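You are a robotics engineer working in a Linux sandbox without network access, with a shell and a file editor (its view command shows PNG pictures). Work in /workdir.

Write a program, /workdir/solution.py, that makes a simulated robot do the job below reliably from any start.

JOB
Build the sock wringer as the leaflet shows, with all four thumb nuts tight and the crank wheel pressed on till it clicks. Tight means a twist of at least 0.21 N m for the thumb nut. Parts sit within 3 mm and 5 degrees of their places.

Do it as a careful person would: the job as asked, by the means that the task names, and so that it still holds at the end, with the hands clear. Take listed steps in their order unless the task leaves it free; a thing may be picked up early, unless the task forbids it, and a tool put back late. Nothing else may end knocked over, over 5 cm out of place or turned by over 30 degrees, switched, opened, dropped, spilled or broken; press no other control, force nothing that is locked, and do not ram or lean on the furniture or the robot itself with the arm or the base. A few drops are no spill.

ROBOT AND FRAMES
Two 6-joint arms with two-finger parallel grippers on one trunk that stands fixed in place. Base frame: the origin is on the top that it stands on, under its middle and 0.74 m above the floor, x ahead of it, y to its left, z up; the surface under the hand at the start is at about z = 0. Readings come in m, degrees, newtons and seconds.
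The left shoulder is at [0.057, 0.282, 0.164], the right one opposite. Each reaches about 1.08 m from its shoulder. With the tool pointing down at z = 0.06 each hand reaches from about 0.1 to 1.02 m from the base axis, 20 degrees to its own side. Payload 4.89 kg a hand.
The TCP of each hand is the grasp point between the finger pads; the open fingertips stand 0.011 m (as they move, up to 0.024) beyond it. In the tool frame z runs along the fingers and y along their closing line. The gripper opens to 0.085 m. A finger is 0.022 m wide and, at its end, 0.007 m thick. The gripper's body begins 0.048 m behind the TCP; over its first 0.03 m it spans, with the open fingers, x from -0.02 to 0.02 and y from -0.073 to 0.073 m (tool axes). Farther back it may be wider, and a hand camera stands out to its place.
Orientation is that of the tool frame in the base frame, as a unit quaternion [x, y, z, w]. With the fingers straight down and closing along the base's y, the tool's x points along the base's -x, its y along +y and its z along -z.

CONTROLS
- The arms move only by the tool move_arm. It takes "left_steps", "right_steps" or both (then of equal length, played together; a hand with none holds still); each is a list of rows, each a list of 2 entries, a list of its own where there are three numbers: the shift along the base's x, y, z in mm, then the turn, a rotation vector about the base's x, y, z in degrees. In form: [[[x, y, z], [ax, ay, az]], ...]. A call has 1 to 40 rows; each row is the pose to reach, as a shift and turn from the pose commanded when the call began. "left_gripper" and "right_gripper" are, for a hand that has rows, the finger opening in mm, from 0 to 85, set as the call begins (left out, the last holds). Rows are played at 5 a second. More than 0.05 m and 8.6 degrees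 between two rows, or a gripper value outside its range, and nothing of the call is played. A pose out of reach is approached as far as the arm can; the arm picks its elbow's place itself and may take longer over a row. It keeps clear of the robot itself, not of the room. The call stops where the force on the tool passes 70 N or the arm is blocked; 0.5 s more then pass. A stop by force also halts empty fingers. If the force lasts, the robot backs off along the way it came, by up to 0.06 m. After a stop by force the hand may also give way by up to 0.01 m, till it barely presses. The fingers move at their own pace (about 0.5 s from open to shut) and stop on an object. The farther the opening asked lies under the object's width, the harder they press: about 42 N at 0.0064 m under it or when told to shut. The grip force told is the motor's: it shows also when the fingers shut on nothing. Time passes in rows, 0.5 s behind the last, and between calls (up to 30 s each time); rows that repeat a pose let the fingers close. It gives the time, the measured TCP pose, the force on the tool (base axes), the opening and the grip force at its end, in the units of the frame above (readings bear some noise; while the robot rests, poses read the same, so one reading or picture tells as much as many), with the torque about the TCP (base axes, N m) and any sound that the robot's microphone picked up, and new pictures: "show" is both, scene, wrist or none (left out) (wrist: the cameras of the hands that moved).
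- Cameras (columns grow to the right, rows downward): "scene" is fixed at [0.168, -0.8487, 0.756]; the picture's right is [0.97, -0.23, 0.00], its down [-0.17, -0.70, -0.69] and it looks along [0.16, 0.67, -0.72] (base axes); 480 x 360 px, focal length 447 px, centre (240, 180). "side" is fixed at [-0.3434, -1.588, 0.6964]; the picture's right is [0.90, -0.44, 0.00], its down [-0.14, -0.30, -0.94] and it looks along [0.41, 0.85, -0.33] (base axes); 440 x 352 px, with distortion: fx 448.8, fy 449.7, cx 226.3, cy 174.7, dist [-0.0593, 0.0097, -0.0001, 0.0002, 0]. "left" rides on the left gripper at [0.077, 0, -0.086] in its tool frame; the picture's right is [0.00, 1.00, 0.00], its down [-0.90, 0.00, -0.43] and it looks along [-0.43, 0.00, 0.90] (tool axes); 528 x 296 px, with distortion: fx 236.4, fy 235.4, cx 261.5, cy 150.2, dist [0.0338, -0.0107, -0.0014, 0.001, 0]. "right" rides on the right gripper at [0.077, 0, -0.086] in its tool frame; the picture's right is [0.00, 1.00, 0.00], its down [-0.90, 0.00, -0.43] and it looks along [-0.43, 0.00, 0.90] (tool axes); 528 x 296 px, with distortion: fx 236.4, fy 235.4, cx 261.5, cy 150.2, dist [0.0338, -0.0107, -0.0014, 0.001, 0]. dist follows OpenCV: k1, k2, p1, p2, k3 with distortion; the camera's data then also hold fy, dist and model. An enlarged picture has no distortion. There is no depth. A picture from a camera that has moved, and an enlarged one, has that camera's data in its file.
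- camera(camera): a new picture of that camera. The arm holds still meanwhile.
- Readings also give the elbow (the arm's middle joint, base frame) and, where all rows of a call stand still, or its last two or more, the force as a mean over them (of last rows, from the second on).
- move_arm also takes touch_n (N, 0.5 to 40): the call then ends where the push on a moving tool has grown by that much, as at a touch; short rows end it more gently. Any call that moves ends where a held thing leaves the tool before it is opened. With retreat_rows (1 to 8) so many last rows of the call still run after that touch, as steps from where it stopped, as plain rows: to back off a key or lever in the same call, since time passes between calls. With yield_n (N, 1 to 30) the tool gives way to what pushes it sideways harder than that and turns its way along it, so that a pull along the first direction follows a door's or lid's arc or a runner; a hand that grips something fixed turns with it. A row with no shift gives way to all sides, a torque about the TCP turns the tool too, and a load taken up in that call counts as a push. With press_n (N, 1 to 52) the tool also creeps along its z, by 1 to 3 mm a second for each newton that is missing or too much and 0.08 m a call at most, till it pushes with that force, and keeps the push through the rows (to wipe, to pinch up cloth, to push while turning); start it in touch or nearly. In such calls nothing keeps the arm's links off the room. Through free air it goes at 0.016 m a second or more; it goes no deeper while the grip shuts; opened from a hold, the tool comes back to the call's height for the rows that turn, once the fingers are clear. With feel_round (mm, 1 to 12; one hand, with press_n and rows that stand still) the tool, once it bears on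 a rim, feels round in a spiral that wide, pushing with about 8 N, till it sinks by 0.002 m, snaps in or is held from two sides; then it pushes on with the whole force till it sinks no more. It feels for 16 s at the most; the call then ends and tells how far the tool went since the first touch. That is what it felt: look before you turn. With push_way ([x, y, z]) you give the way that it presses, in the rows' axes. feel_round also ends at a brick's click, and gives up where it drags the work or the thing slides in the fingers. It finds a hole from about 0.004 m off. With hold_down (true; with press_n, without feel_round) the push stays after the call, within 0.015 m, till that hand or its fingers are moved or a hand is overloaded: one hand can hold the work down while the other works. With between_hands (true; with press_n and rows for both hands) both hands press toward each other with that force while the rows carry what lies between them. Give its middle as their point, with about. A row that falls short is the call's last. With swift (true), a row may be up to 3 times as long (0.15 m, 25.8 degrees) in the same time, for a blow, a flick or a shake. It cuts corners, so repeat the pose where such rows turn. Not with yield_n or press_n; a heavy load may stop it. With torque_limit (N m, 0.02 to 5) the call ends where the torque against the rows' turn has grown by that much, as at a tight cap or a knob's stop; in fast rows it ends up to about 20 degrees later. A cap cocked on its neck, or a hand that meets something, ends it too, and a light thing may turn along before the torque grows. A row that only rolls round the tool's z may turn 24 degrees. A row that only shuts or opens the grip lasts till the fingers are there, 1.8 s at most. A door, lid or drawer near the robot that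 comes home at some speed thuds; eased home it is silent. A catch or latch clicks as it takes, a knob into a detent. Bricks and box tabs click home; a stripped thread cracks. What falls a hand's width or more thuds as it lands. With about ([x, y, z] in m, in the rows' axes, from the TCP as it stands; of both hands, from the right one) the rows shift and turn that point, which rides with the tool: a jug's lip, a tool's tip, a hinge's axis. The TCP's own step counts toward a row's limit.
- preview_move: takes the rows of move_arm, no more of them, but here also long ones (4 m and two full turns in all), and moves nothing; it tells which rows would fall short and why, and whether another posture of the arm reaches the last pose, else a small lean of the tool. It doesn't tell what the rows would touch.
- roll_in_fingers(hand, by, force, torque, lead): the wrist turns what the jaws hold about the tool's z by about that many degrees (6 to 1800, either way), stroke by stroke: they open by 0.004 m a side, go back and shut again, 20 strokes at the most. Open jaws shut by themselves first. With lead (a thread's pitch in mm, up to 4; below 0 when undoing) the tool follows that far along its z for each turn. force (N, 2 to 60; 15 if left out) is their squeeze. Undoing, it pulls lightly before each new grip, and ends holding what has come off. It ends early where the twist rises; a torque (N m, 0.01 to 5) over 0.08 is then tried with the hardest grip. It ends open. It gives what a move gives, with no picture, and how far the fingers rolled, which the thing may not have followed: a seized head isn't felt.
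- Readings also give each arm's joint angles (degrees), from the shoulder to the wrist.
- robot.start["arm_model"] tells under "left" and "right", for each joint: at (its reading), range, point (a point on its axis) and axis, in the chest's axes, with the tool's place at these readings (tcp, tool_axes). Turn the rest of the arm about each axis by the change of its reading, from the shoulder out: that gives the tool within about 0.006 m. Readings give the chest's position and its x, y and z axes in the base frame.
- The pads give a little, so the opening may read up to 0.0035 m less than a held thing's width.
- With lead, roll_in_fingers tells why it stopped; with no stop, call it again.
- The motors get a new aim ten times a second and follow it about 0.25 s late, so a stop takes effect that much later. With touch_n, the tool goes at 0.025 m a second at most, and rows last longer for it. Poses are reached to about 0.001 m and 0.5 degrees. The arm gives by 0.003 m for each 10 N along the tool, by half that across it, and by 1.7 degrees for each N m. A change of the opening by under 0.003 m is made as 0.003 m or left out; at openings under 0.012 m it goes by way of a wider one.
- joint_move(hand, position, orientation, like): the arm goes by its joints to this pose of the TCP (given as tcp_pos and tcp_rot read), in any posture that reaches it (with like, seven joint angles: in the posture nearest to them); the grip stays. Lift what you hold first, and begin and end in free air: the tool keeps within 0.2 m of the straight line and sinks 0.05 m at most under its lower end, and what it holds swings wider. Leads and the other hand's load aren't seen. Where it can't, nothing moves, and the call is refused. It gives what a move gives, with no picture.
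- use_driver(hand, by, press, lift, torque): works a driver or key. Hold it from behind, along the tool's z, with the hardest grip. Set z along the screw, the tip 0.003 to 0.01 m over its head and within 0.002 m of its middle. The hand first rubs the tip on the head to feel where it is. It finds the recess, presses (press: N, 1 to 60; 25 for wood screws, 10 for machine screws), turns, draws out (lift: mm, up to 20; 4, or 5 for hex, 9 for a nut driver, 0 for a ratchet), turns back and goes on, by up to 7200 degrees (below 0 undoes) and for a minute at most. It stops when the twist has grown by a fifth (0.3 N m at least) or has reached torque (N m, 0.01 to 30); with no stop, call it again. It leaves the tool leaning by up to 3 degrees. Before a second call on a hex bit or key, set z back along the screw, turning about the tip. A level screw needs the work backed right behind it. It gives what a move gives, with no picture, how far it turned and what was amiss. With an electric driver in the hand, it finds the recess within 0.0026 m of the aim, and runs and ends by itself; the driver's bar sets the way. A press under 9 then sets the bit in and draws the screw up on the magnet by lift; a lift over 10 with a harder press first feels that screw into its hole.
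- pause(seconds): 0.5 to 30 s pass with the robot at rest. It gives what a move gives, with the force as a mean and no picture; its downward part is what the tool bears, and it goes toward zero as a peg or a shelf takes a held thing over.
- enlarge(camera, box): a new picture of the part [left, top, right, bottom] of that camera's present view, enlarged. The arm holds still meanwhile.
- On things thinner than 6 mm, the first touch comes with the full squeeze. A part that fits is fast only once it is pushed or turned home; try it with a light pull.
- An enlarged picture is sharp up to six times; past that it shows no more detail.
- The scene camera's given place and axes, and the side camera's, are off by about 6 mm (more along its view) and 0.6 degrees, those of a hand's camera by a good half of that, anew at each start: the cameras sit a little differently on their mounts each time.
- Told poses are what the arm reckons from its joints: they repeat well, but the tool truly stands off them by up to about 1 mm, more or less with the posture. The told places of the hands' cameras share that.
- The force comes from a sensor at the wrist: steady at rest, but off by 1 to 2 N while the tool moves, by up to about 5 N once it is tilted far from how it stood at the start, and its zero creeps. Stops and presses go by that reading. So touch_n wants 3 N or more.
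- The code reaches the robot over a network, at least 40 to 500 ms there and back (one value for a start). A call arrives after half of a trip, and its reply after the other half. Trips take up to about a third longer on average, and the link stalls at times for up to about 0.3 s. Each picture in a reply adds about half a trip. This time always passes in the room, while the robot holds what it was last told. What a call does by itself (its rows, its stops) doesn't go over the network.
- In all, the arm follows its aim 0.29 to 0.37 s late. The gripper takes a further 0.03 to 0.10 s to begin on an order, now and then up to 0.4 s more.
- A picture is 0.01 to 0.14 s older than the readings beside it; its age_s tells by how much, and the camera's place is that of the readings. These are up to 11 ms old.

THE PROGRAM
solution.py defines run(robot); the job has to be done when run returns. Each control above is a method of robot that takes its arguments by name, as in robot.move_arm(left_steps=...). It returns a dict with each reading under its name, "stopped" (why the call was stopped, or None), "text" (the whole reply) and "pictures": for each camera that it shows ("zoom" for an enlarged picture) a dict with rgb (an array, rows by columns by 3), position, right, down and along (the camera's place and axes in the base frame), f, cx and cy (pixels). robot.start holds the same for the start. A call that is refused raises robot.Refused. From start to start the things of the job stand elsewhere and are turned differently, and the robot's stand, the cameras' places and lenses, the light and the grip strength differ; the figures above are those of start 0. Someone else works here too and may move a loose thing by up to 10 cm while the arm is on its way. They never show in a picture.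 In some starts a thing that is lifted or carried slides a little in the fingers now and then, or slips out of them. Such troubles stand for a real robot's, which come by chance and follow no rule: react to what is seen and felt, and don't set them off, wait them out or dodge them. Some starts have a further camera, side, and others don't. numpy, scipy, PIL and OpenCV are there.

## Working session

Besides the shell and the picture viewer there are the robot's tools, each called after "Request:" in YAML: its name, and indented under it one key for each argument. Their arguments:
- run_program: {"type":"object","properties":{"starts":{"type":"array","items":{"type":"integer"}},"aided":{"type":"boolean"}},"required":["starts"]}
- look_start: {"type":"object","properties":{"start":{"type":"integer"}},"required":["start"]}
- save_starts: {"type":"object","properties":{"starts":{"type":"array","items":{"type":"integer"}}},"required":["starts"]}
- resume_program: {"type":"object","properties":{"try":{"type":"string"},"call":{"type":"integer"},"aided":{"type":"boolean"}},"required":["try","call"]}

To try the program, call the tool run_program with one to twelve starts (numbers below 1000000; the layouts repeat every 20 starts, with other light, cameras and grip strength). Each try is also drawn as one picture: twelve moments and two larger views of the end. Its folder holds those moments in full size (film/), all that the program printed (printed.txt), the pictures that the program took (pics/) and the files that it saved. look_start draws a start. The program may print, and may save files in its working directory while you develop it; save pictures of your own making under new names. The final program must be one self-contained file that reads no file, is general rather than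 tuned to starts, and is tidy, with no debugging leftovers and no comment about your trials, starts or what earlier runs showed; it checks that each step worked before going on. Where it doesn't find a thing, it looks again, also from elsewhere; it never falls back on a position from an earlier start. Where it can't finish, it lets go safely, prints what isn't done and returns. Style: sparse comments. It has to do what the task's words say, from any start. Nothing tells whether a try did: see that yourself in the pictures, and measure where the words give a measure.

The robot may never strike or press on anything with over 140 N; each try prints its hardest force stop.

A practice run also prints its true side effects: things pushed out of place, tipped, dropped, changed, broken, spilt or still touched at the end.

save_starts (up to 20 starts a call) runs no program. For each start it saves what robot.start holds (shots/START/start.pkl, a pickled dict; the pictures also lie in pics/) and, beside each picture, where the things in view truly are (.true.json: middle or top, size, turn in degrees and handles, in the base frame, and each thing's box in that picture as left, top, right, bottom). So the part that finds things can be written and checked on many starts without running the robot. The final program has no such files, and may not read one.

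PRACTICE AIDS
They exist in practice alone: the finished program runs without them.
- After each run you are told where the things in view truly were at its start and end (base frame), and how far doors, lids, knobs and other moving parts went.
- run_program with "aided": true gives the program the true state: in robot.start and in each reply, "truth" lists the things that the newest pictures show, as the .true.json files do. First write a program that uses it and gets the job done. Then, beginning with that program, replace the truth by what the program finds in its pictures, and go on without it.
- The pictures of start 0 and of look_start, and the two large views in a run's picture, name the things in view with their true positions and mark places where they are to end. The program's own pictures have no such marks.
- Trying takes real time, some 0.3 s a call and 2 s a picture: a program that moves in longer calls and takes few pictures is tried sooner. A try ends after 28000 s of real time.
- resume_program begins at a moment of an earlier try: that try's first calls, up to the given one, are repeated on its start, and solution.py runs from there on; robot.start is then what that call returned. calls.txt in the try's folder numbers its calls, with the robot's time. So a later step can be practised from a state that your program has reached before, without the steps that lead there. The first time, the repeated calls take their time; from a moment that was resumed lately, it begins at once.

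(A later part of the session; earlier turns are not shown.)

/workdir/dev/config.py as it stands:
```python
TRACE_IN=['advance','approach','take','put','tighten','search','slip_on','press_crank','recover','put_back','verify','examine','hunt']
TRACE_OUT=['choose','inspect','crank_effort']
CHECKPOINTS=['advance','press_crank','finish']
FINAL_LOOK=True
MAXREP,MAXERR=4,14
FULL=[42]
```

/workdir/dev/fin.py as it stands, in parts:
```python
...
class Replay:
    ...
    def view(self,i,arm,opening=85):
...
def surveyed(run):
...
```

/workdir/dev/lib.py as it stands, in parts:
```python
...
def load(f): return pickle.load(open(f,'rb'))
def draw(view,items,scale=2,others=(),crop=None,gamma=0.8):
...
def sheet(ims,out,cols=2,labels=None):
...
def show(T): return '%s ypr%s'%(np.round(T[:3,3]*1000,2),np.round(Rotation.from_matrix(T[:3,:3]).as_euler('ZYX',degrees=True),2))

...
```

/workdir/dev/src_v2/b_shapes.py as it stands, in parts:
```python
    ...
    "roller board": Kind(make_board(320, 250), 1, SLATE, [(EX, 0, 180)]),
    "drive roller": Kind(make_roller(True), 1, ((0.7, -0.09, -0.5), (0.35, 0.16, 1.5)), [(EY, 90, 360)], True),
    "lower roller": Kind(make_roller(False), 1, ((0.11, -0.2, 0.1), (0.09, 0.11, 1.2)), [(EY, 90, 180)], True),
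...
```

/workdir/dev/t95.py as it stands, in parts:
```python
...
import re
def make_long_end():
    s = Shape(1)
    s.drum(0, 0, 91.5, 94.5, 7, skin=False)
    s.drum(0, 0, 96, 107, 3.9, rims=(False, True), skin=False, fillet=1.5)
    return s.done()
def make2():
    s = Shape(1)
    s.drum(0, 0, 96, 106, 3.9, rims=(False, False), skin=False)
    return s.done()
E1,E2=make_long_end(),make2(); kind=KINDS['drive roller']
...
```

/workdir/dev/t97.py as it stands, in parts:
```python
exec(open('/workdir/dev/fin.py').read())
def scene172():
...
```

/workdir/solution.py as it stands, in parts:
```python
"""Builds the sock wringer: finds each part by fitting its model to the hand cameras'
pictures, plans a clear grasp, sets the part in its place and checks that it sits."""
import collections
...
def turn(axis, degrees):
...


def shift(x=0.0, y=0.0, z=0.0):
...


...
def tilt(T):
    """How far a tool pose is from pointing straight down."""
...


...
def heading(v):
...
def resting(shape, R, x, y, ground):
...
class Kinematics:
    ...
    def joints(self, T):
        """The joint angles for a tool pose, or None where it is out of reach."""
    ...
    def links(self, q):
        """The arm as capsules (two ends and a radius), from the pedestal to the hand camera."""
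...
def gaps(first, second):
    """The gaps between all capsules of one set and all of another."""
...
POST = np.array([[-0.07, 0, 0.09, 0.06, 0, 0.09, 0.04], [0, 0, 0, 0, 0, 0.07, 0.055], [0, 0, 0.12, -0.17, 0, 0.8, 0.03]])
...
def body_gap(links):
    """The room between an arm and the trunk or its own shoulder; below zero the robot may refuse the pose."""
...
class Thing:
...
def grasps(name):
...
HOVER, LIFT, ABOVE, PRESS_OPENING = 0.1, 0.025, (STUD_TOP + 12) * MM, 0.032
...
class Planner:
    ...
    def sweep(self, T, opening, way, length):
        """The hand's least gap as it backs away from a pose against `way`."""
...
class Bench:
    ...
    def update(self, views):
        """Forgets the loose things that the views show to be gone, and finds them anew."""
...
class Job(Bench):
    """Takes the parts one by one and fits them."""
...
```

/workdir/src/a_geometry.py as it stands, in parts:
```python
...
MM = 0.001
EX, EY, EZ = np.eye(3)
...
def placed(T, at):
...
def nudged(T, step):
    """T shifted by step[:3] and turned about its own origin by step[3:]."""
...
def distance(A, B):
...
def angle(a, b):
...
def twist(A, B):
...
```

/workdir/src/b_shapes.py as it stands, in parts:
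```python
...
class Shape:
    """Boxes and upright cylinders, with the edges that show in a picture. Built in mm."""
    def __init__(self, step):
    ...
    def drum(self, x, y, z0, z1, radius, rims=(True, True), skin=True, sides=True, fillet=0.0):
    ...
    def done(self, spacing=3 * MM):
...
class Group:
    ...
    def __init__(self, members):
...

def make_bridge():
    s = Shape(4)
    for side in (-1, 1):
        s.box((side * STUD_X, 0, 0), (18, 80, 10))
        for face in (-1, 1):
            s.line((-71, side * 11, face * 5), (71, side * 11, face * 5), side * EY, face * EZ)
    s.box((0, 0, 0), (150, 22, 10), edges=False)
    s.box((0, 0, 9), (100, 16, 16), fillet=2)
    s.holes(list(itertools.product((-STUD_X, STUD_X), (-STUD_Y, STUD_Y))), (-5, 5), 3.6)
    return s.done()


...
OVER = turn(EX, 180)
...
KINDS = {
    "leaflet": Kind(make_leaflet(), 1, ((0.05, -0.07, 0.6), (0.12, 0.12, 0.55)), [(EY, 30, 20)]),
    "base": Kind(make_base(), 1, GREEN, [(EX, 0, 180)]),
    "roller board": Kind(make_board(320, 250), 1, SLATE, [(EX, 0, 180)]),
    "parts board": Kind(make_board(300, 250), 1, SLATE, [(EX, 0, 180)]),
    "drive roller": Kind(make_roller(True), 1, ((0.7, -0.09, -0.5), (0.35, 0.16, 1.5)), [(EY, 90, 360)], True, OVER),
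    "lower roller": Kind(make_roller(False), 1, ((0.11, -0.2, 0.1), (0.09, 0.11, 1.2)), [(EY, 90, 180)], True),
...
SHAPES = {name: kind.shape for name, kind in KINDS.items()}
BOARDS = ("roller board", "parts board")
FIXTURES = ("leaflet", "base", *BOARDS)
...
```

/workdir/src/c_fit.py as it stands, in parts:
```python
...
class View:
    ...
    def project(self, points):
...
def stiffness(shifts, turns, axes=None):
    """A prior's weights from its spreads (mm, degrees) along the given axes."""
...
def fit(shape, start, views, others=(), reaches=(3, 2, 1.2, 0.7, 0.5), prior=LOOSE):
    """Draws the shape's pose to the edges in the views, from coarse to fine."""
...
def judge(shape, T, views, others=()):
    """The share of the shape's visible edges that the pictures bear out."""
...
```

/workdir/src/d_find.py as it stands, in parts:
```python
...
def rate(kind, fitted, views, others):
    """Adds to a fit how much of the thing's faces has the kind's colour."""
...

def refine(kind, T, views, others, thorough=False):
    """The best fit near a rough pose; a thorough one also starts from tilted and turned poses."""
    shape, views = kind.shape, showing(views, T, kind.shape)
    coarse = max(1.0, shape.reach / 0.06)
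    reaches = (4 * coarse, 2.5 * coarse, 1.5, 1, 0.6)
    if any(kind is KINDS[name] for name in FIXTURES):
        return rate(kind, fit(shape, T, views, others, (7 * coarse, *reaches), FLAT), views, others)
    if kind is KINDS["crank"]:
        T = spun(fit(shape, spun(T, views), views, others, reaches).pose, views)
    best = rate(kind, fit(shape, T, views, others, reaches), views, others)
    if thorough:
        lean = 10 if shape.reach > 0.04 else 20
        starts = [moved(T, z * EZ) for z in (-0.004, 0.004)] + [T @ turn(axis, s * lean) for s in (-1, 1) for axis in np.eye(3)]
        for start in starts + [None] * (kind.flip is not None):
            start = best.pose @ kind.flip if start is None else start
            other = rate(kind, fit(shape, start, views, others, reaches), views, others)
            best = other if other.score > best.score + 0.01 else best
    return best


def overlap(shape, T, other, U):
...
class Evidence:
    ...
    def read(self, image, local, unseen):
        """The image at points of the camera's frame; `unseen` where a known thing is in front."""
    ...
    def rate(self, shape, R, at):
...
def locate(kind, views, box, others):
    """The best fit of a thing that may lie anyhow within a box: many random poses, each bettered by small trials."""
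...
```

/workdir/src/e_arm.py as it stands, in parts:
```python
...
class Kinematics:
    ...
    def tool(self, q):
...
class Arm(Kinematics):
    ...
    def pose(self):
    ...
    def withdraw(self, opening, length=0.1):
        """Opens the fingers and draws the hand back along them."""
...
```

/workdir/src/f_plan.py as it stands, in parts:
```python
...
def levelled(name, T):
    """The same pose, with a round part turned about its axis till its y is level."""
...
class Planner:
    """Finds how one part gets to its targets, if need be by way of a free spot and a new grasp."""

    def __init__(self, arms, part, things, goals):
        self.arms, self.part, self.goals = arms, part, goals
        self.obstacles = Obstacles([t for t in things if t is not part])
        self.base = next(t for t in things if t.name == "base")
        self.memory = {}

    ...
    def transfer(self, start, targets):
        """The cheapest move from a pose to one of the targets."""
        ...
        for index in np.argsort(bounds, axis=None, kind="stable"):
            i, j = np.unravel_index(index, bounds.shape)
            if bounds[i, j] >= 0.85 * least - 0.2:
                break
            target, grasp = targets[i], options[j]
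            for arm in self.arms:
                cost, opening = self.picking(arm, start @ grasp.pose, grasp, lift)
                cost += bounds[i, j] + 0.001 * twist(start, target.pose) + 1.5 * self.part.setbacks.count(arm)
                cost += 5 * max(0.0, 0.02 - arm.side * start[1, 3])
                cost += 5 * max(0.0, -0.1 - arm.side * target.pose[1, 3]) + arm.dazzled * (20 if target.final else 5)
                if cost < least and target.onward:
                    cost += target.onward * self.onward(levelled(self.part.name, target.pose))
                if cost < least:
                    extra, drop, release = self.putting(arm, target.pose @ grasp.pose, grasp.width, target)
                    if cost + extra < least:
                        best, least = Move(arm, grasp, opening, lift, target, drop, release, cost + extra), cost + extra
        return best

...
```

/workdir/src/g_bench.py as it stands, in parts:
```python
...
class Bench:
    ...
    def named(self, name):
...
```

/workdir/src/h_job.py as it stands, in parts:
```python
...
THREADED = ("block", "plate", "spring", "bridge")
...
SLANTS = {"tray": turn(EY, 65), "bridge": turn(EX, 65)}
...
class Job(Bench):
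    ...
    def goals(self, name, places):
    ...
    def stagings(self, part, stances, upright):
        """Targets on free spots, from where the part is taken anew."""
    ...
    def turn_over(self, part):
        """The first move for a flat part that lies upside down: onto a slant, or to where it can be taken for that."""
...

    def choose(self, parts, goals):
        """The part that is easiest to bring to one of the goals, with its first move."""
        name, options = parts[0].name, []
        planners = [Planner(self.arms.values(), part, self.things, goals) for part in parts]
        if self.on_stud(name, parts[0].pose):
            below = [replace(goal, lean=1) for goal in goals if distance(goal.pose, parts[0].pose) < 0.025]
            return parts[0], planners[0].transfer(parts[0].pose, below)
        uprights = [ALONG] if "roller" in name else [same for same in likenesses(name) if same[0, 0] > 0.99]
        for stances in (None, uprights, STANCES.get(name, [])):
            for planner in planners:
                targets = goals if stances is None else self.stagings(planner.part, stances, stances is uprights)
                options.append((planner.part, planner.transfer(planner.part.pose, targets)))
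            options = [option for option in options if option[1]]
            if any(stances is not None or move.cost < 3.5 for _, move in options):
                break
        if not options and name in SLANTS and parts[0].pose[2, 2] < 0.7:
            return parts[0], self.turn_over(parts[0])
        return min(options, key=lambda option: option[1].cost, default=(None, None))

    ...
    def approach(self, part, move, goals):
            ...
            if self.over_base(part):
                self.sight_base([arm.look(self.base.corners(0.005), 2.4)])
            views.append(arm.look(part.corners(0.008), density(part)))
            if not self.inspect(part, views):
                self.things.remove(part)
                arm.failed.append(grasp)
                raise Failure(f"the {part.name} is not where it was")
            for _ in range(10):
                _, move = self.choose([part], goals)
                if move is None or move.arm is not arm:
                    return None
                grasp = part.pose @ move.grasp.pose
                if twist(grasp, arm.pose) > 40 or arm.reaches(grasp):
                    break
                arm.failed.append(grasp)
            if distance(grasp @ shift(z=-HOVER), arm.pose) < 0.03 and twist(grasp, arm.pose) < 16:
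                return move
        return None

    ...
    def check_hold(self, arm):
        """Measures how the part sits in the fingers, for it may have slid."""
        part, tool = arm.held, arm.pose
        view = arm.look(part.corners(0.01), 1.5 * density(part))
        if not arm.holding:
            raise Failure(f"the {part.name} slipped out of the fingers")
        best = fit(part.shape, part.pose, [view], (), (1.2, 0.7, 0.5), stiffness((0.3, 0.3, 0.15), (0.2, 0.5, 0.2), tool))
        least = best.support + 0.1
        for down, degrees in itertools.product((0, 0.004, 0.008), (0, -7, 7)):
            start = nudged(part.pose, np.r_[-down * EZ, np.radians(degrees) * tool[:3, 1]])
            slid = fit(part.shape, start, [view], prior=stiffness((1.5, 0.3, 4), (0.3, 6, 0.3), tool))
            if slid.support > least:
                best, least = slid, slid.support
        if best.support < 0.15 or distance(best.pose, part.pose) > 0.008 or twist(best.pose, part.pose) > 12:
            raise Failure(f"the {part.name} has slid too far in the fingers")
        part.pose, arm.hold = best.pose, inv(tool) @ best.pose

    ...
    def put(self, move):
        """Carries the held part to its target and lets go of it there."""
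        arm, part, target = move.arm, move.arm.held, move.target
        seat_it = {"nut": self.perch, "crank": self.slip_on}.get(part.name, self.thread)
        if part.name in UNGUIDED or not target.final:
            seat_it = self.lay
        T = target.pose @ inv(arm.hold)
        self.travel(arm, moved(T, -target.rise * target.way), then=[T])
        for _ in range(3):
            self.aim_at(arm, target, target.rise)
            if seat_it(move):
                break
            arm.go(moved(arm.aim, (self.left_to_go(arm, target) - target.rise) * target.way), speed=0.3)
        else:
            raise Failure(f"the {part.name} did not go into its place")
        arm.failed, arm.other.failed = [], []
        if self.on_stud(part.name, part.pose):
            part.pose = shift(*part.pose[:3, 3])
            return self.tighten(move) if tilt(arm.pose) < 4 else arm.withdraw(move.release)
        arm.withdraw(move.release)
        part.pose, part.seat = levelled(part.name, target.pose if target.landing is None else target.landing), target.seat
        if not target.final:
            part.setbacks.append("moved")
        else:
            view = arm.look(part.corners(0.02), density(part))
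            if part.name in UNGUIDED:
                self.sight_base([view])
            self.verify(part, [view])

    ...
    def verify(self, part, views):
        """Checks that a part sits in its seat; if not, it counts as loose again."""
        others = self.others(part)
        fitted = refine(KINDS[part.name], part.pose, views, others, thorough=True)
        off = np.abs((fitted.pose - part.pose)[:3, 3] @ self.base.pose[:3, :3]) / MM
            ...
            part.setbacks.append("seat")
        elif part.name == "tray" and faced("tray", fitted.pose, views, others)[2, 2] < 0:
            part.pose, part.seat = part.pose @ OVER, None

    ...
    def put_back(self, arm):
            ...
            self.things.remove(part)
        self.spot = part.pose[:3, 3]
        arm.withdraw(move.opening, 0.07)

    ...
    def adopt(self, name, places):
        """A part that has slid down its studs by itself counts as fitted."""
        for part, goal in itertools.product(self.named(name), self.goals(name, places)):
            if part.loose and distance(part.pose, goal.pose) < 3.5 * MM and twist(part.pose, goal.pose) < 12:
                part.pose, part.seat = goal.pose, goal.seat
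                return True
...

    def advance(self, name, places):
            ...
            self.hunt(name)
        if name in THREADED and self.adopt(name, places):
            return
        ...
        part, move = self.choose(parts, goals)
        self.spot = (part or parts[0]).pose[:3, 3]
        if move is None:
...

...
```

```bash
cd /workdir; cp -r src src_bak_046pre; cat > dev/p1.py <<'E'
import sys; sys.path.insert(0,'/workdir/dev'); from sub import sub
sub('/workdir/src/b_shapes.py',
('''def make_bridge():''','''def make_long_end():
    """The collar and the stub that only one end of the drive roller's shaft has."""
    s = Shape(1)
    s.drum(0, 0, 91.5, 94.5, 7, skin=False)
    s.drum(0, 0, 96, 107, 3.9, rims=(False, True), skin=False, fillet=1.5)
    return s.done()


def make_bridge():'''),
('''[(EY, 90, 360)], True, OVER),''','''[(EY, 90, 360)], True),'''),
('''BOARDS = ("roller board"''','''LONG_END = make_long_end()
BOARDS = ("roller board"'''))
sub('/workdir/src/d_find.py',
('''def refine(kind, T''','''def ended(T, views, others):
    """The drive roller's pose with the long end of its shaft where the views show it."""
    others = [*others, (SHAPES["lower roller"], T)]
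    here, there = (judge(LONG_END, U, views, others).support for U in (T, T @ OVER))
    return T @ OVER if there > max(here, 0.17) + 0.08 else T


def refine(kind, T'''),
('''            best = other if other.score > best.score + 0.01 else best
    return best''','''            best = other if other.score > best.score + 0.01 else best
    if kind is KINDS["drive roller"]:
        best = rate(kind, fit(shape, ended(best.pose, views, others), views, others, (1, 0.6)), views, others)
    return best'''))
sub('/workdir/src/f_plan.py',
('''    def __init__(self, arms, part, things, goals):
        self.arms, self.part, self.goals = arms, part, goals''','''    def __init__(self, arms, part, things, goals, ready=None):
        self.arms, self.part, self.goals, self.ready = arms, part, goals, ready'''),
('''                cost += 5 * max(0.0, 0.02 - arm.side * start[1, 3])
''','''                cost += 5 * max(0.0, 0.02 - arm.side * start[1, 3]) + 1.5 * (arm.other is self.ready and start is self.part.pose)
'''))
sub('/workdir/src/h_job.py',
('''    def choose(self, parts, goals):
        """The part that is easiest to bring to one of the goals, with its first move."""
        name, options = parts[0].name, []
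        planners = [Planner(self.arms.values(), part, self.things, goals) for part in parts]''',
'''    def choose(self, parts, goals, ready=None):
        """The part that is easiest to bring to one of the goals, with its first move. A `ready` arm is favoured."""
        name, options = parts[0].name, []
        planners = [Planner(self.arms.values(), part, self.things, goals, ready) for part in parts]'''),
('''        if not options and name in SLANTS and parts[0].pose[2, 2] < 0.7:
            return parts[0], self.turn_over(parts[0])
        return min(options, key=lambda option: option[1].cost, default=(None, None))''',
'''        if options:
            return min(options, key=lambda option: option[1].cost)
        part = parts[0]
        if name in SLANTS and part.pose[2, 2] < 0.7:
            return part, self.turn_over(part)
        return part, planners[0].transfer(part.pose, self.stagings(part, [placed(part.pose, (0, 0, 0))], False))'''),
('''                _, move = self.choose([part], goals)
                if move is None or move.arm is not arm:
                    return None''','''                _, move = self.choose([part], goals, arm)
                if move is None or move.arm is not arm:
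                    part.setbacks.append(arm)
                    return None'''),
('''        least = best.support + 0.1
        for down, degrees in itertools.product((0, 0.004, 0.008), (0, -7, 7)):
            start = nudged(part.pose, np.r_[-down * EZ, np.radians(degrees) * tool[:3, 1]])
            slid = fit(part.shape, start, [view], prior=stiffness((1.5, 0.3, 4), (0.3, 6, 0.3), tool))
            if slid.support > least:
                best, least = slid, slid.support
''','''        starts = [nudged(part.pose, np.r_[-down * EZ, np.radians(degrees) * tool[:3, 1]])
                  for down, degrees in itertools.product((0, 0.004, 0.008), (0, -7, 7))]
        fits = [fit(part.shape, T, [view], prior=stiffness((1.5, 0.3, 4), (0.3, 6, 0.3), tool)) for T in starts]
        # Parts slide down rather than sideways, and a shadow beside an edge can pass for that edge.
        slid = max(fits, key=lambda f: f.support - 60 * abs((f.pose - part.pose)[:3, 3] @ np.cross(EZ, tool[:3, 1])))
        best = slid if slid.support > best.support + 0.1 else best
'''),
('''        arm.withdraw(move.release)
        part.pose, part.seat = levelled(part.name, target.pose if target.landing is None else target.landing), target.seat
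''','''        part.pose, part.seat = levelled(part.name, target.pose if target.landing is None else target.landing), target.seat
        arm.withdraw(move.release)
'''),
('''        elif part.name == "tray" and''','''        elif part.name == "drive roller" and fitted.pose[:3, 2] @ part.pose[:3, 2] < 0:
            part.pose, part.seat = part.pose @ OVER, part.seat @ OVER
        elif part.name == "tray" and'''),
('''        """A part that has slid down its studs by itself counts as fitted."""
        for part, goal in itertools.product(self.named(name), self.goals(name, places)):
            if part.loose and distance(part.pose, goal.pose) < 3.5 * MM and twist(part.pose, goal.pose) < 12:
''','''        """A part that is found down on its studs, or the crank on its shaft, counts as fitted."""
        for part, goal in itertools.product(self.named(name), self.goals(name, places)):
            off, turned = distance(part.pose, goal.pose) / MM, twist(part.pose, goal.pose)
            if name == "crank":
                off, turned = off / 3, angle(part.pose[:3, 2], goal.pose[:3, 2]) / 2
            if part.loose and off < 3.5 and turned < 12:
'''),
('''        if name in THREADED and self.adopt''','''        if name in (*THREADED, "crank") and self.adopt'''),
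('''        self.spot = (part or parts[0]).pose[:3, 3]''','''        self.spot = part.pose[:3, 3]'''))
E
python3 dev/p1.py
cat > dev/t98.py <<'E'
exec(open('/workdir/dev/t97.py').read().split("if __name__")[0])
R,job=surveyed('045_start169'); views=[R.view(i,'left') for i in range(146,149)]
ims=[cv2.resize(v.rgb,None,fx=1,fy=1) for v in views]; print([i.shape for i in ims])
f=locate(KINDS['nut'],views,np.array([(0.03,-0.03,0),(0.13,0.07,0.04)]),()); print(f.support,f.colour,show(f.pose),f.pose[:3,2])
pickle.dump(levelled('nut',f.pose),open('/workdir/data/p169.pkl','wb'))
out=[]
for v in views:
    im=draw(v,[(SHAPES['nut'],f.pose)],scale=2); c=(2*v.project(f.pose[:3,3])).astype(int); out.append(im[max(0,c[1]-400):c[1]+200,max(0,c[0]-330):c[0]+250])
sheet(out,'/workdir/pics/a.png',3)
E
python3 dev/t98.py; python3 dev/t97.py
```

```text
[(556, 995, 3), (557, 998, 3), (554, 991, 3)]
0.43440688312365144 0.7200214266777039 [73.91 20.76 15.79] ypr[-167.67  -80.77 -104.07] [-0.0272 -0.9989 -0.039 ]
crank [ 344.78 -129.47   18.59] ypr[ 48.71 -29.41 177.31] tilt 150.4775982299376 base [342.2   16.81   0.07] ypr[88.36  0.    0.  ]
lift 0.025
right 536 feasible 15 [[ 0.234 14.623  0.054  0.083  0.004 38.352]
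 [ 0.284 16.15   0.054  0.081  0.005 24.897]
 [ 0.316 16.15   0.054  0.08   0.004 24.897]
 [ 0.353 19.041  0.054  0.074  0.004 16.342]]
  best body gap [[ 0.234 14.623  0.054  0.083  0.004 38.352]
 [ 0.879 14.623  0.054  0.083  0.001 38.352]
 [ 2.701 14.979  0.054  0.082  0.001 53.487]
 [ 1.507 14.979  0.054  0.082  0.001 53.487]
 [ 0.284 16.15   0.054  0.081  0.005 24.897]]
left 536 feasible 19 [[ 0.874 14.623  0.054  0.106  0.004 38.352]
 [ 0.894 29.522  0.054  0.078  0.005 43.236]
 [ 0.936 16.15   0.054  0.105  0.005 24.897]
 [ 0.939 29.522  0.054  0.078  0.004 43.236]]
  best body gap [[ 0.874 14.623  0.054  0.106  0.004 38.352]
 [ 0.936 16.15   0.054  0.105  0.005 24.897]
 [ 1.511 14.623  0.054  0.105  0.001 38.352]
 [ 0.962 16.15   0.054  0.105  0.004 24.897]
 [ 1.62  14.979  0.054  0.104  0.001 53.487]]
Move(right w54 o66 rel66 drop0 cost3.98 stage lean16)
nut [73.91 20.76 15.79] ypr[ 88.44  87.77 180.  ] tilt 92.23494952956736 base [344.5  -31.02   0.  ] ypr[89.97 -0.   -0.  ]
lift 0.025
right 938 feasible 0 []
  best body gap [[     inf   58.911    0.028   -0.024    0.003 -100.253]
 [     inf   58.911    0.028   -0.025    0.001 -100.253]
 [     inf   57.765    0.028   -0.027    0.005  -91.561]
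 [     inf   57.765    0.028   -0.028    0.005  -91.561]
 [     inf   44.76     0.028   -0.029    0.001 -106.626]]
left 938 feasible 0 []
  best body gap [[     inf   39.742    0.028   -0.032    0.    -134.193]
 [     inf   39.742    0.028   -0.032    0.    -134.193]
 [     inf   39.742    0.028   -0.032    0.002 -134.193]
 [     inf   39.742    0.028   -0.032    0.002 -134.193]
 [     inf   45.044    0.015   -0.032    0.005  176.206]]
None
```

View /workdir/pics/a.png

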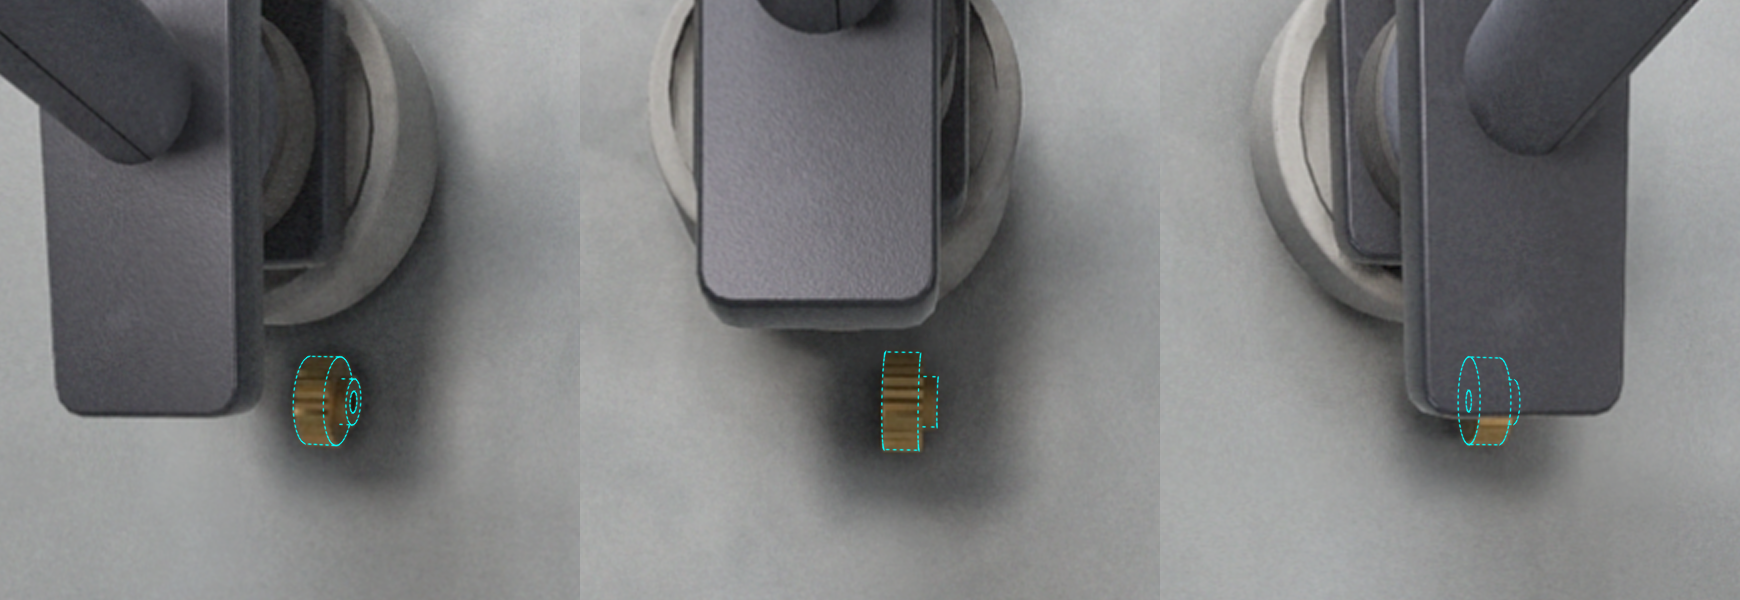

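```bash
cd /workdir; cat dev/build.py; cat > dev/x10.py <<'E'
import pickle
def run(robot):
    now=robot.start; robot.start=pickle.load(open('/workdir/shots/169/start.pkl','rb')); job=Job(robot)
    job.arms['left'].readings.update({k:v for k,v in now.items() if k!='pictures'})
    for a in job.arms.values(): a.aim=a.pose
    part=Thing('nut',pickle.load(open('/workdir/data/p169.pkl','rb'))); part.pose=resting(part.shape,part.pose,*part.pose[:2,3],0)
    job.things=[Thing('base',placed(turn(EZ,90),(0.3445,-0.031,0))),part]; P=Planner(job.arms.values(),part,job.things,[])
    for a in job.arms.values():
        rows=[]
        for g in grasps('nut'):
            T=part.pose@g.pose; q=a.joints(T); q2=a.joints(T@shift(z=-HOVER))
            if tilt(T)<80 and q is not None and q2 is not None and P.sweep(T,round(g.width/MM)+6,T[:3,2],HOVER)>0.0009:
                L=a.links(q); rows.append((min(gaps(np.delete(L,9,0)[2:],POST).min()-0.022,gaps(L[:3],L[5:]).min()-0.032),body_gap(L),T,g))
        rows.sort(key=lambda r:-r[0]); print(a.name,len(rows))
        for gap,full,T,g in rows[:30]:
            text=robot.preview_move(**{f"{a.name}_steps":a.rows([T@shift(z=-b) for b in (0.1,0.05,0.02,0)])})['text']
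            print('%.3f %.3f w%.0f tilt%.0f head%.0f camz%.2f'%(gap,full,g.width*1000,tilt(T),heading(T[:3,2]),T[2,0]),text[:230].replace('\n',' '))
E
python3 dev/build.py final extra=dev/x10.py; tail -5 solution.py | cut -c1-100
```

```text
"""build.py [final] | [resume=path] [extra=file]"""
import glob,sys
args=dict((a.split('=')+[1])[:2] for a in sys.argv[1:])
text='\n\n\n'.join(open(f).read().strip('\n') for f in sorted(glob.glob('/workdir/src/*.py')))+'\n'
if 'final' not in args:
    if 'extra' in args: text+='\n'+open(args['extra']).read()
    text+='\nRESUME=%r\nQUICK=%r\n'%(args.get('resume'),'quick' in args)+open('/workdir/dev/config.py').read()+open('/workdir/dev/hooks.py').read()
compile(text,'solution.py','exec')
open('/workdir/solution.py','w').write(text)
print(len(text.split('\n')),'lines')
2475 lines
        job.build()
        print("The wringer is built: four nuts are tight and the crank has clicked.")
    except (Failure, Stop) as trouble:
        print(f"Stopped: {trouble}. Not done: {', '.join(step[0] for step in job.undone())}.")
    job.finish()
```

Request:
resume_program:
  try: "045_start169"
  call: 1

```text
start 169: the program crashed; ended at 2 s after 0 calls; force stops 0; side effects: none; picture: runs/047_start169/film.png
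truly, at the start (base frame, m): wringer base middle [0.345, -0.03, 0.069], turned -90.0 degrees; bearing block middle [0.445, 0.336, 0.027], turned -90.0 degrees; rubber spring middle [0.296, 0.259, 0.016], turned -11.0 degrees; bearing block middle [0.445, 0.282, 0.027], turned -90.0 degrees; rubber spring middle [0.403, 0.375, 0.016], turned 102.0 degrees; bearing block middle [0.445, 0.228, 0.027], turned -90.0 degrees; rubber spring middle [0.461, 0.114, 0.008], turned -4.0 degrees; bearing block middle [0.429, 0.147, 0.027], turned 8.0 degrees; rubber spring middle [0.279, 0.168, 0.016], turned -90.0 degrees; keeper plate middle [0.362, 0.306, 0.013], turned -27.0 degrees; keeper plate middle [0.345, 0.195, 0.013], turned 0.0 degrees; lower roller middle [0.222, -0.325, 0.026], turned -180.0 degrees; drive roller middle [0.29, -0.333, 0.026], turned -180.0 degrees; top bridge middle [0.378, -0.325, 0.019], turned -90.0 degrees; drip tray middle [0.512, -0.32, 0.013], turned -167.0 degrees; thumb nut middle [0.189, 0.379, 0.012], turned -94.0 degrees
truly, at the end (base frame, m): wringer base middle [0.345, -0.03, 0.069], turned -90.0 degrees; bearing block middle [0.445, 0.336, 0.027], turned -90.0 degrees; rubber spring middle [0.296, 0.259, 0.016], turned -11.0 degrees; bearing block middle [0.445, 0.282, 0.027], turned -90.0 degrees; rubber spring middle [0.403, 0.375, 0.016], turned 102.0 degrees; bearing block middle [0.445, 0.228, 0.027], turned -90.0 degrees; rubber spring middle [0.461, 0.114, 0.008], turned -4.0 degrees; bearing block middle [0.429, 0.147, 0.027], turned 8.0 degrees; rubber spring middle [0.279, 0.168, 0.016], turned -90.0 degrees; keeper plate middle [0.362, 0.306, 0.013], turned -27.0 degrees; keeper plate middle [0.345, 0.195,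 0.013], turned 0.0 degrees; lower roller middle [0.222, -0.325, 0.026], turned -180.0 degrees; drive roller middle [0.29, -0.333, 0.026], turned -180.0 degrees; top bridge middle [0.378, -0.325, 0.019], turned -90.0 degrees; drip tray middle [0.512, -0.32, 0.013], turned -167.0 degrees; thumb nut middle [0.189, 0.379, 0.012], turned -94.0 degrees
Traceback (most recent call last):
  File "solution.py", line 2468, in run
    job = Job(robot)
  File "solution.py", line 1658, in __init__
    self.arms = {name: Arm(robot, name, readings, self.sounds) for name in ("right", "left")}
                       ~~~^^^^^^^^^^^^^^^^^^^^^^^^^^^^^^^^^^^^
  File "solution.py", line 1123, in __init__
    picture = robot.start["pictures"][name]
              ~~~~~~~~~~~~~~~~~~~~~~~^^^^^^
KeyError: 'right'
```

```bash
cd /workdir; python3 dev/build.py final; cat dev/x10.py >> solution.py
```

```text
2475 lines
```

Request:
resume_program:
  try: "045_start169"
  call: 1

```text
start 169: the program ran to its end; ended at 25 s after 60 calls; force stops 0; side effects: none; picture: runs/048_start169/film.png
truly, at the start (base frame, m): wringer base middle [0.345, -0.03, 0.069], turned -90.0 degrees; bearing block middle [0.445, 0.336, 0.027], turned -90.0 degrees; rubber spring middle [0.296, 0.259, 0.016], turned -11.0 degrees; bearing block middle [0.445, 0.282, 0.027], turned -90.0 degrees; rubber spring middle [0.403, 0.375, 0.016], turned 102.0 degrees; bearing block middle [0.445, 0.228, 0.027], turned -90.0 degrees; rubber spring middle [0.461, 0.114, 0.008], turned -4.0 degrees; bearing block middle [0.429, 0.147, 0.027], turned 8.0 degrees; rubber spring middle [0.279, 0.168, 0.016], turned -90.0 degrees; keeper plate middle [0.362, 0.306, 0.013], turned -27.0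 degrees; keeper plate middle [0.345, 0.195, 0.013], turned 0.0 degrees; lower roller middle [0.222, -0.325, 0.026], turned -180.0 degrees; drive roller middle [0.29, -0.333, 0.026], turned -180.0 degrees; top bridge middle [0.378, -0.325, 0.019], turned -90.0 degrees; drip tray middle [0.512, -0.32, 0.013], turned -167.0 degrees; thumb nut middle [0.189, 0.379, 0.012], turned -94.0 degrees
truly, at the end (base frame, m): wringer base middle [0.345, -0.03, 0.069], turned -90.0 degrees; bearing block middle [0.445, 0.336, 0.027], turned -90.0 degrees; rubber spring middle [0.296, 0.259, 0.016], turned -11.0 degrees; bearing block middle [0.445, 0.282, 0.027], turned -90.0 degrees; rubber spring middle [0.403, 0.375, 0.016], turned 102.0 degrees; bearing block middle [0.445, 0.228, 0.027], turned -90.0 degrees; rubber spring middle [0.461, 0.114, 0.008], turned -4.0 degrees; bearing block middle [0.429, 0.147, 0.027], turned 8.0 degrees; rubber spring middle [0.279, 0.168, 0.016], turned -90.0 degrees; keeper plate middle [0.362, 0.306, 0.013], turned -27.0 degrees; keeper plate middle [0.345, 0.195, 0.013], turned 0.0 degrees; lower roller middle [0.222, -0.325, 0.026], turned -180.0 degrees; drive roller middle [0.29, -0.333, 0.026], turned -180.0 degrees; top bridge middle [0.378, -0.325, 0.019], turned -90.0 degrees; drip tray middle [0.512, -0.32, 0.013], turned -167.0 degrees; thumb nut middle [0.189, 0.379, 0.012], turned -94.0 degrees
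no clear posture reaches the last pose from here)
-0.044 -0.044 w28 tilt28 head-92 camz-0.47 left hand would fall short: row 3, 4 (row 3: the arm would meet the robot's body; short by 0.016 m and 0.0 degrees; no clear posture reaches the last pose from here)
-0.044 -0.044 w28 tilt28 head-92 camz0.47 left hand would fall short: row 3, 4 (row 3: the arm would meet the robot's body; short by 0.016 m and 0.0 degrees; no clear posture reaches the last pose from here)
-0.045 -0.045 w28 tilt32 head-156 camz-0.19 every row is in reach
-0.045 -0.045 w28 tilt32 head-156 camz0.19 every row is in reach
-0.045 -0.045 w28 tilt31 head-66 camz0.45 left hand would fall short: row 2, 3, 4 (row 2: the arm would meet the robot's body; short by 0.006 m and 0.0 degrees; no clear posture reaches the last pose from here)
-0.045 -0.045 w28 tilt31 head-66 camz-0.45 left hand would fall short: row 2, 3, 4 (row 2: the arm would meet the robot's body; short by 0.006 m and 0.0 degrees; no clear posture reaches the last pose from here)
-0.045 -0.046 w28 tilt49 head102 camz-0.71 left hand would fall short: row 2, 3, 4 (row 2: the arm would meet the other arm; short by 0.025 m and 0.0 degrees; no clear posture reaches the last pose from here)
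-0.045 -0.046 w28 tilt49 head102 camz0.71 left hand would fall short: row 2, 3, 4 (row 2: the arm would meet the other arm; short by 0.019 m and 0.0 degrees; no clear posture reaches the last pose from here)
-0.045 -0.045 w28 tilt62 head88 camz0.88 left hand would fall short: row 1, 2, 3, 4 (row 1: the arm would meet the other arm; short by 0.077 m and 11.0 degrees; no clear posture reaches the last pose from here)
-0.047 -0.047 w28 tilt31 head-66 camz-0.45 left hand would fall short: row 2, 3, 4 (row 2: the arm would meet the robot's body; short by 0.007 m and 0.0 degrees; no clear posture reaches the last pose from here)
-0.047 -0.047 w28 tilt31 head-66 camz0.45 left hand would fall short: row 1, 2, 3, 4 (row 1: the arm would meet the robot's body; short by 0.047 m and 7.0 degrees; no clear posture reaches the last pose from here)
-0.048 -0.048 w28 tilt62 head88 camz0.88 left hand would fall short: row 1, 2, 3, 4 (row 1: the arm would meet the other arm; short by 0.075 m and 11.0 degrees; no clear posture reaches the last pose from here)
-0.049 -0.049 w28 tilt31 head-66 camz0.45 left hand would fall short: row 1, 2, 3, 4 (row 1: the arm would meet the robot's body; short by 0.057 m and 8.0 degrees; no clear posture reaches the last pose from here)
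```

```bash
cd /workdir; python3 dev/build.py final; sed -E 's/(left|right) hand would fall short: //; s/no clear posture.*//' runs/048_start169/printed.txt | cut -c1-130
```

```text
2475 lines
right 135
-0.008 -0.027 w28 tilt58 head-92 camz0.85 row 1, 2, 3, 4 (row 1: the arm would meet the other arm; short by 0.1 m and 17.0 degrees
-0.010 -0.028 w28 tilt58 head-92 camz0.85 row 1, 2, 3, 4 (row 1: the arm would meet the other arm; short by 0.1 m and 17.0 degrees
-0.013 -0.029 w28 tilt58 head-92 camz0.85 row 1, 2, 3, 4 (row 1: the arm would meet the other arm; short by 0.1 m and 17.0 degrees
-0.013 -0.028 w28 tilt45 head-107 camz0.65 row 1, 2, 3, 4 (row 1: the arm would meet the other arm; short by 0.033 m and 6.0 degre
-0.013 -0.028 w28 tilt45 head-107 camz-0.65 row 1, 2, 3, 4 (row 1: the arm would meet the other arm; short by 0.066 m and 11.0 deg
-0.015 -0.031 w28 tilt58 head-92 camz0.85 row 1, 2, 3, 4 (row 1: the arm would meet the other arm; short by 0.099 m and 17.0 degre
-0.016 -0.028 w28 tilt45 head-107 camz0.65 row 1, 2, 3, 4 (row 1: the arm would meet the other arm; short by 0.033 m and 6.0 degre
-0.016 -0.028 w28 tilt45 head-107 camz-0.65 row 1, 2, 3, 4 (row 1: the arm would meet the other arm; short by 0.065 m and 11.0 deg
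-0.019 -0.031 w15 tilt45 head176 camz-0.71 every row is in reach
-0.019 -0.031 w15 tilt45 head176 camz0.71 every row is in reach
-0.022 -0.030 w28 tilt43 head-92 camz-0.68 row 1, 2, 3, 4 (row 1: the arm would meet the other arm; short by 0.116 m and 20.0 degr
-0.022 -0.030 w28 tilt43 head-92 camz0.68 row 1, 2, 3, 4 (row 1: the arm would meet the other arm; short by 0.079 m and 13.0 degre
-0.024 -0.030 w28 tilt43 head-92 camz-0.68 row 1, 2, 3, 4 (row 1: the arm would meet the other arm; short by 0.114 m and 20.0 degr
-0.024 -0.030 w28 tilt43 head-92 camz0.68 row 1, 2, 3, 4 (row 1: the arm would meet the other arm; short by 0.079 m and 13.0 degre
-0.026 -0.033 w28 tilt45 head-76 camz0.65 row 1, 2, 3, 4 (row 1: the arm would meet the other arm; short by 0.13 m and 19.0 degree
-0.027 -0.031 w28 tilt43 head-92 camz-0.68 row 1, 2, 3, 4 (row 1: the arm would meet the other arm; short by 0.113 m and 19.0 degr
-0.027 -0.031 w28 tilt43 head-92 camz0.68 row 1, 2, 3, 4 (row 1: the arm would meet the other arm; short by 0.077 m and 13.0 degre
-0.028 -0.034 w28 tilt45 head-76 camz0.65 row 1, 2, 3, 4 (row 1: the arm would meet the other arm; short by 0.128 m and 19.0 degre
-0.029 -0.032 w28 tilt43 head-92 camz-0.68 row 1, 2, 3, 4 (row 1: the arm would meet the other arm; short by 0.11 m and 19.0 degre
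-0.029 -0.032 w28 tilt43 head-92 camz0.68 row 1, 2, 3, 4 (row 1: the arm would meet the other arm; short by 0.077 m and 13.0 degre
-0.032 -0.038 w28 tilt31 head-117 camz0.45 row 4 (row 4: the arm would meet the robot's body; short by 0.015 m and 0.0 degrees; 
-0.032 -0.038 w28 tilt31 head-117 camz-0.45 row 1, 4 (row 1: the arm would meet the other arm; short by 0.01 m and 2.0 degrees; 
-0.034 -0.038 w28 tilt31 head-117 camz-0.45 row 1, 4 (row 1: the arm would meet the other arm; short by 0.009 m and 1.0 degrees; 
-0.034 -0.038 w28 tilt31 head-117 camz0.45 row 4 (row 4: the arm would meet the robot's body; short by 0.018 m and 0.0 degrees; 
-0.036 -0.038 w28 tilt31 head-117 camz0.45 row 4 (row 4: the arm would meet the robot's body; short by 0.021 m and 0.0 degrees; 
-0.036 -0.038 w28 tilt31 head-117 camz-0.45 row 1, 4 (row 1: the arm would meet the other arm; short by 0.006 m and 1.0 degrees; 
-0.037 -0.043 w28 tilt28 head-92 camz-0.47 row 1, 3, 4 (row 1: the arm would meet the other arm; short by 0.031 m and 5.0 degrees;
-0.037 -0.043 w28 tilt28 head-92 camz0.47 row 1, 3, 4 (row 1: the arm would meet the other arm; short by 0.013 m and 2.0 degrees; 
-0.039 -0.043 w15 tilt30 head175 camz-0.50 every row is in reach
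-0.039 -0.043 w15 tilt30 head175 camz0.50 every row is in reach
left 137
-0.019 -0.031 w15 tilt45 head176 camz-0.71 row 1, 2, 3, 4 (row 1: joint 6 at its end (1 is at the shoulder); short by 0.108 m and 
-0.019 -0.031 w15 tilt45 head176 camz0.71 every row is in reach
-0.032 -0.038 w28 tilt31 head-117 camz0.45 row 4 (row 4: the arm would meet the robot's body; short by 0.015 m and 0.0 degrees; 
-0.032 -0.038 w28 tilt31 head-117 camz-0.45 row 4 (row 4: the arm would meet the robot's body; short by 0.015 m and 0.0 degrees; 
-0.034 -0.038 w28 tilt31 head-117 camz0.45 row 4 (row 4: the arm would meet the robot's body; short by 0.017 m and 0.0 degrees; 
-0.034 -0.038 w28 tilt31 head-117 camz-0.45 row 4 (row 4: the arm would meet the robot's body; short by 0.017 m and 0.0 degrees; 
-0.036 -0.038 w28 tilt31 head-117 camz-0.45 row 4 (row 4: the arm would meet the robot's body; short by 0.021 m and 0.0 degrees; 
-0.036 -0.038 w28 tilt31 head-117 camz0.45 row 4 (row 4: the arm would meet the robot's body; short by 0.021 m and 0.0 degrees; 
-0.037 -0.043 w28 tilt28 head-92 camz-0.47 row 3, 4 (row 3: the arm would meet the robot's body; short by 0.008 m and 0.0 degrees;
-0.037 -0.043 w28 tilt28 head-92 camz0.47 row 3, 4 (row 3: the arm would meet the robot's body; short by 0.008 m and 0.0 degrees; 
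-0.039 -0.043 w15 tilt30 head175 camz-0.50 row 1, 2, 3, 4 (row 1: joint 6 at its end (1 is at the shoulder); short by 0.128 m and 
-0.039 -0.043 w15 tilt30 head175 camz0.50 every row is in reach
-0.039 -0.043 w28 tilt28 head-92 camz-0.47 row 3, 4 (row 3: the arm would meet the robot's body; short by 0.01 m and 0.0 degrees; 
-0.039 -0.043 w28 tilt28 head-92 camz0.47 row 3, 4 (row 3: the arm would meet the robot's body; short by 0.01 m and 0.0 degrees; 
-0.042 -0.043 w28 tilt28 head-92 camz-0.47 row 3, 4 (row 3: the arm would meet the robot's body; short by 0.014 m and 0.0 degrees;
-0.042 -0.043 w28 tilt28 head-92 camz0.47 row 3, 4 (row 3: the arm would meet the robot's body; short by 0.014 m and 0.0 degrees; 
-0.043 -0.043 w28 tilt62 head88 camz0.88 row 1, 2, 3, 4 (row 1: the arm would meet the other arm; short by 0.077 m and 11.0 degree
-0.044 -0.044 w28 tilt28 head-92 camz-0.47 row 3, 4 (row 3: the arm would meet the robot's body; short by 0.016 m and 0.0 degrees;
-0.044 -0.044 w28 tilt28 head-92 camz0.47 row 3, 4 (row 3: the arm would meet the robot's body; short by 0.016 m and 0.0 degrees; 
-0.045 -0.045 w28 tilt32 head-156 camz-0.19 every row is in reach
-0.045 -0.045 w28 tilt32 head-156 camz0.19 every row is in reach
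-0.045 -0.045 w28 tilt31 head-66 camz0.45 row 2, 3, 4 (row 2: the arm would meet the robot's body; short by 0.006 m and 0.0 degree
-0.045 -0.045 w28 tilt31 head-66 camz-0.45 row 2, 3, 4 (row 2: the arm would meet the robot's body; short by 0.006 m and 0.0 degre
-0.045 -0.046 w28 tilt49 head102 camz-0.71 row 2, 3, 4 (row 2: the arm would meet the other arm; short by 0.025 m and 0.0 degrees;
-0.045 -0.046 w28 tilt49 head102 camz0.71 row 2, 3, 4 (row 2: the arm would meet the other arm; short by 0.019 m and 0.0 degrees; 
-0.045 -0.045 w28 tilt62 head88 camz0.88 row 1, 2, 3, 4 (row 1: the arm would meet the other arm; short by 0.077 m and 11.0 degree
-0.047 -0.047 w28 tilt31 head-66 camz-0.45 row 2, 3, 4 (row 2: the arm would meet the robot's body; short by 0.007 m and 0.0 degre
-0.047 -0.047 w28 tilt31 head-66 camz0.45 row 1, 2, 3, 4 (row 1: the arm would meet the robot's body; short by 0.047 m and 7.0 deg
-0.048 -0.048 w28 tilt62 head88 camz0.88 row 1, 2, 3, 4 (row 1: the arm would meet the other arm; short by 0.075 m and 11.0 degree
-0.049 -0.049 w28 tilt31 head-66 camz0.45 row 1, 2, 3, 4 (row 1: the arm would meet the robot's body; short by 0.057 m and 8.0 deg
```

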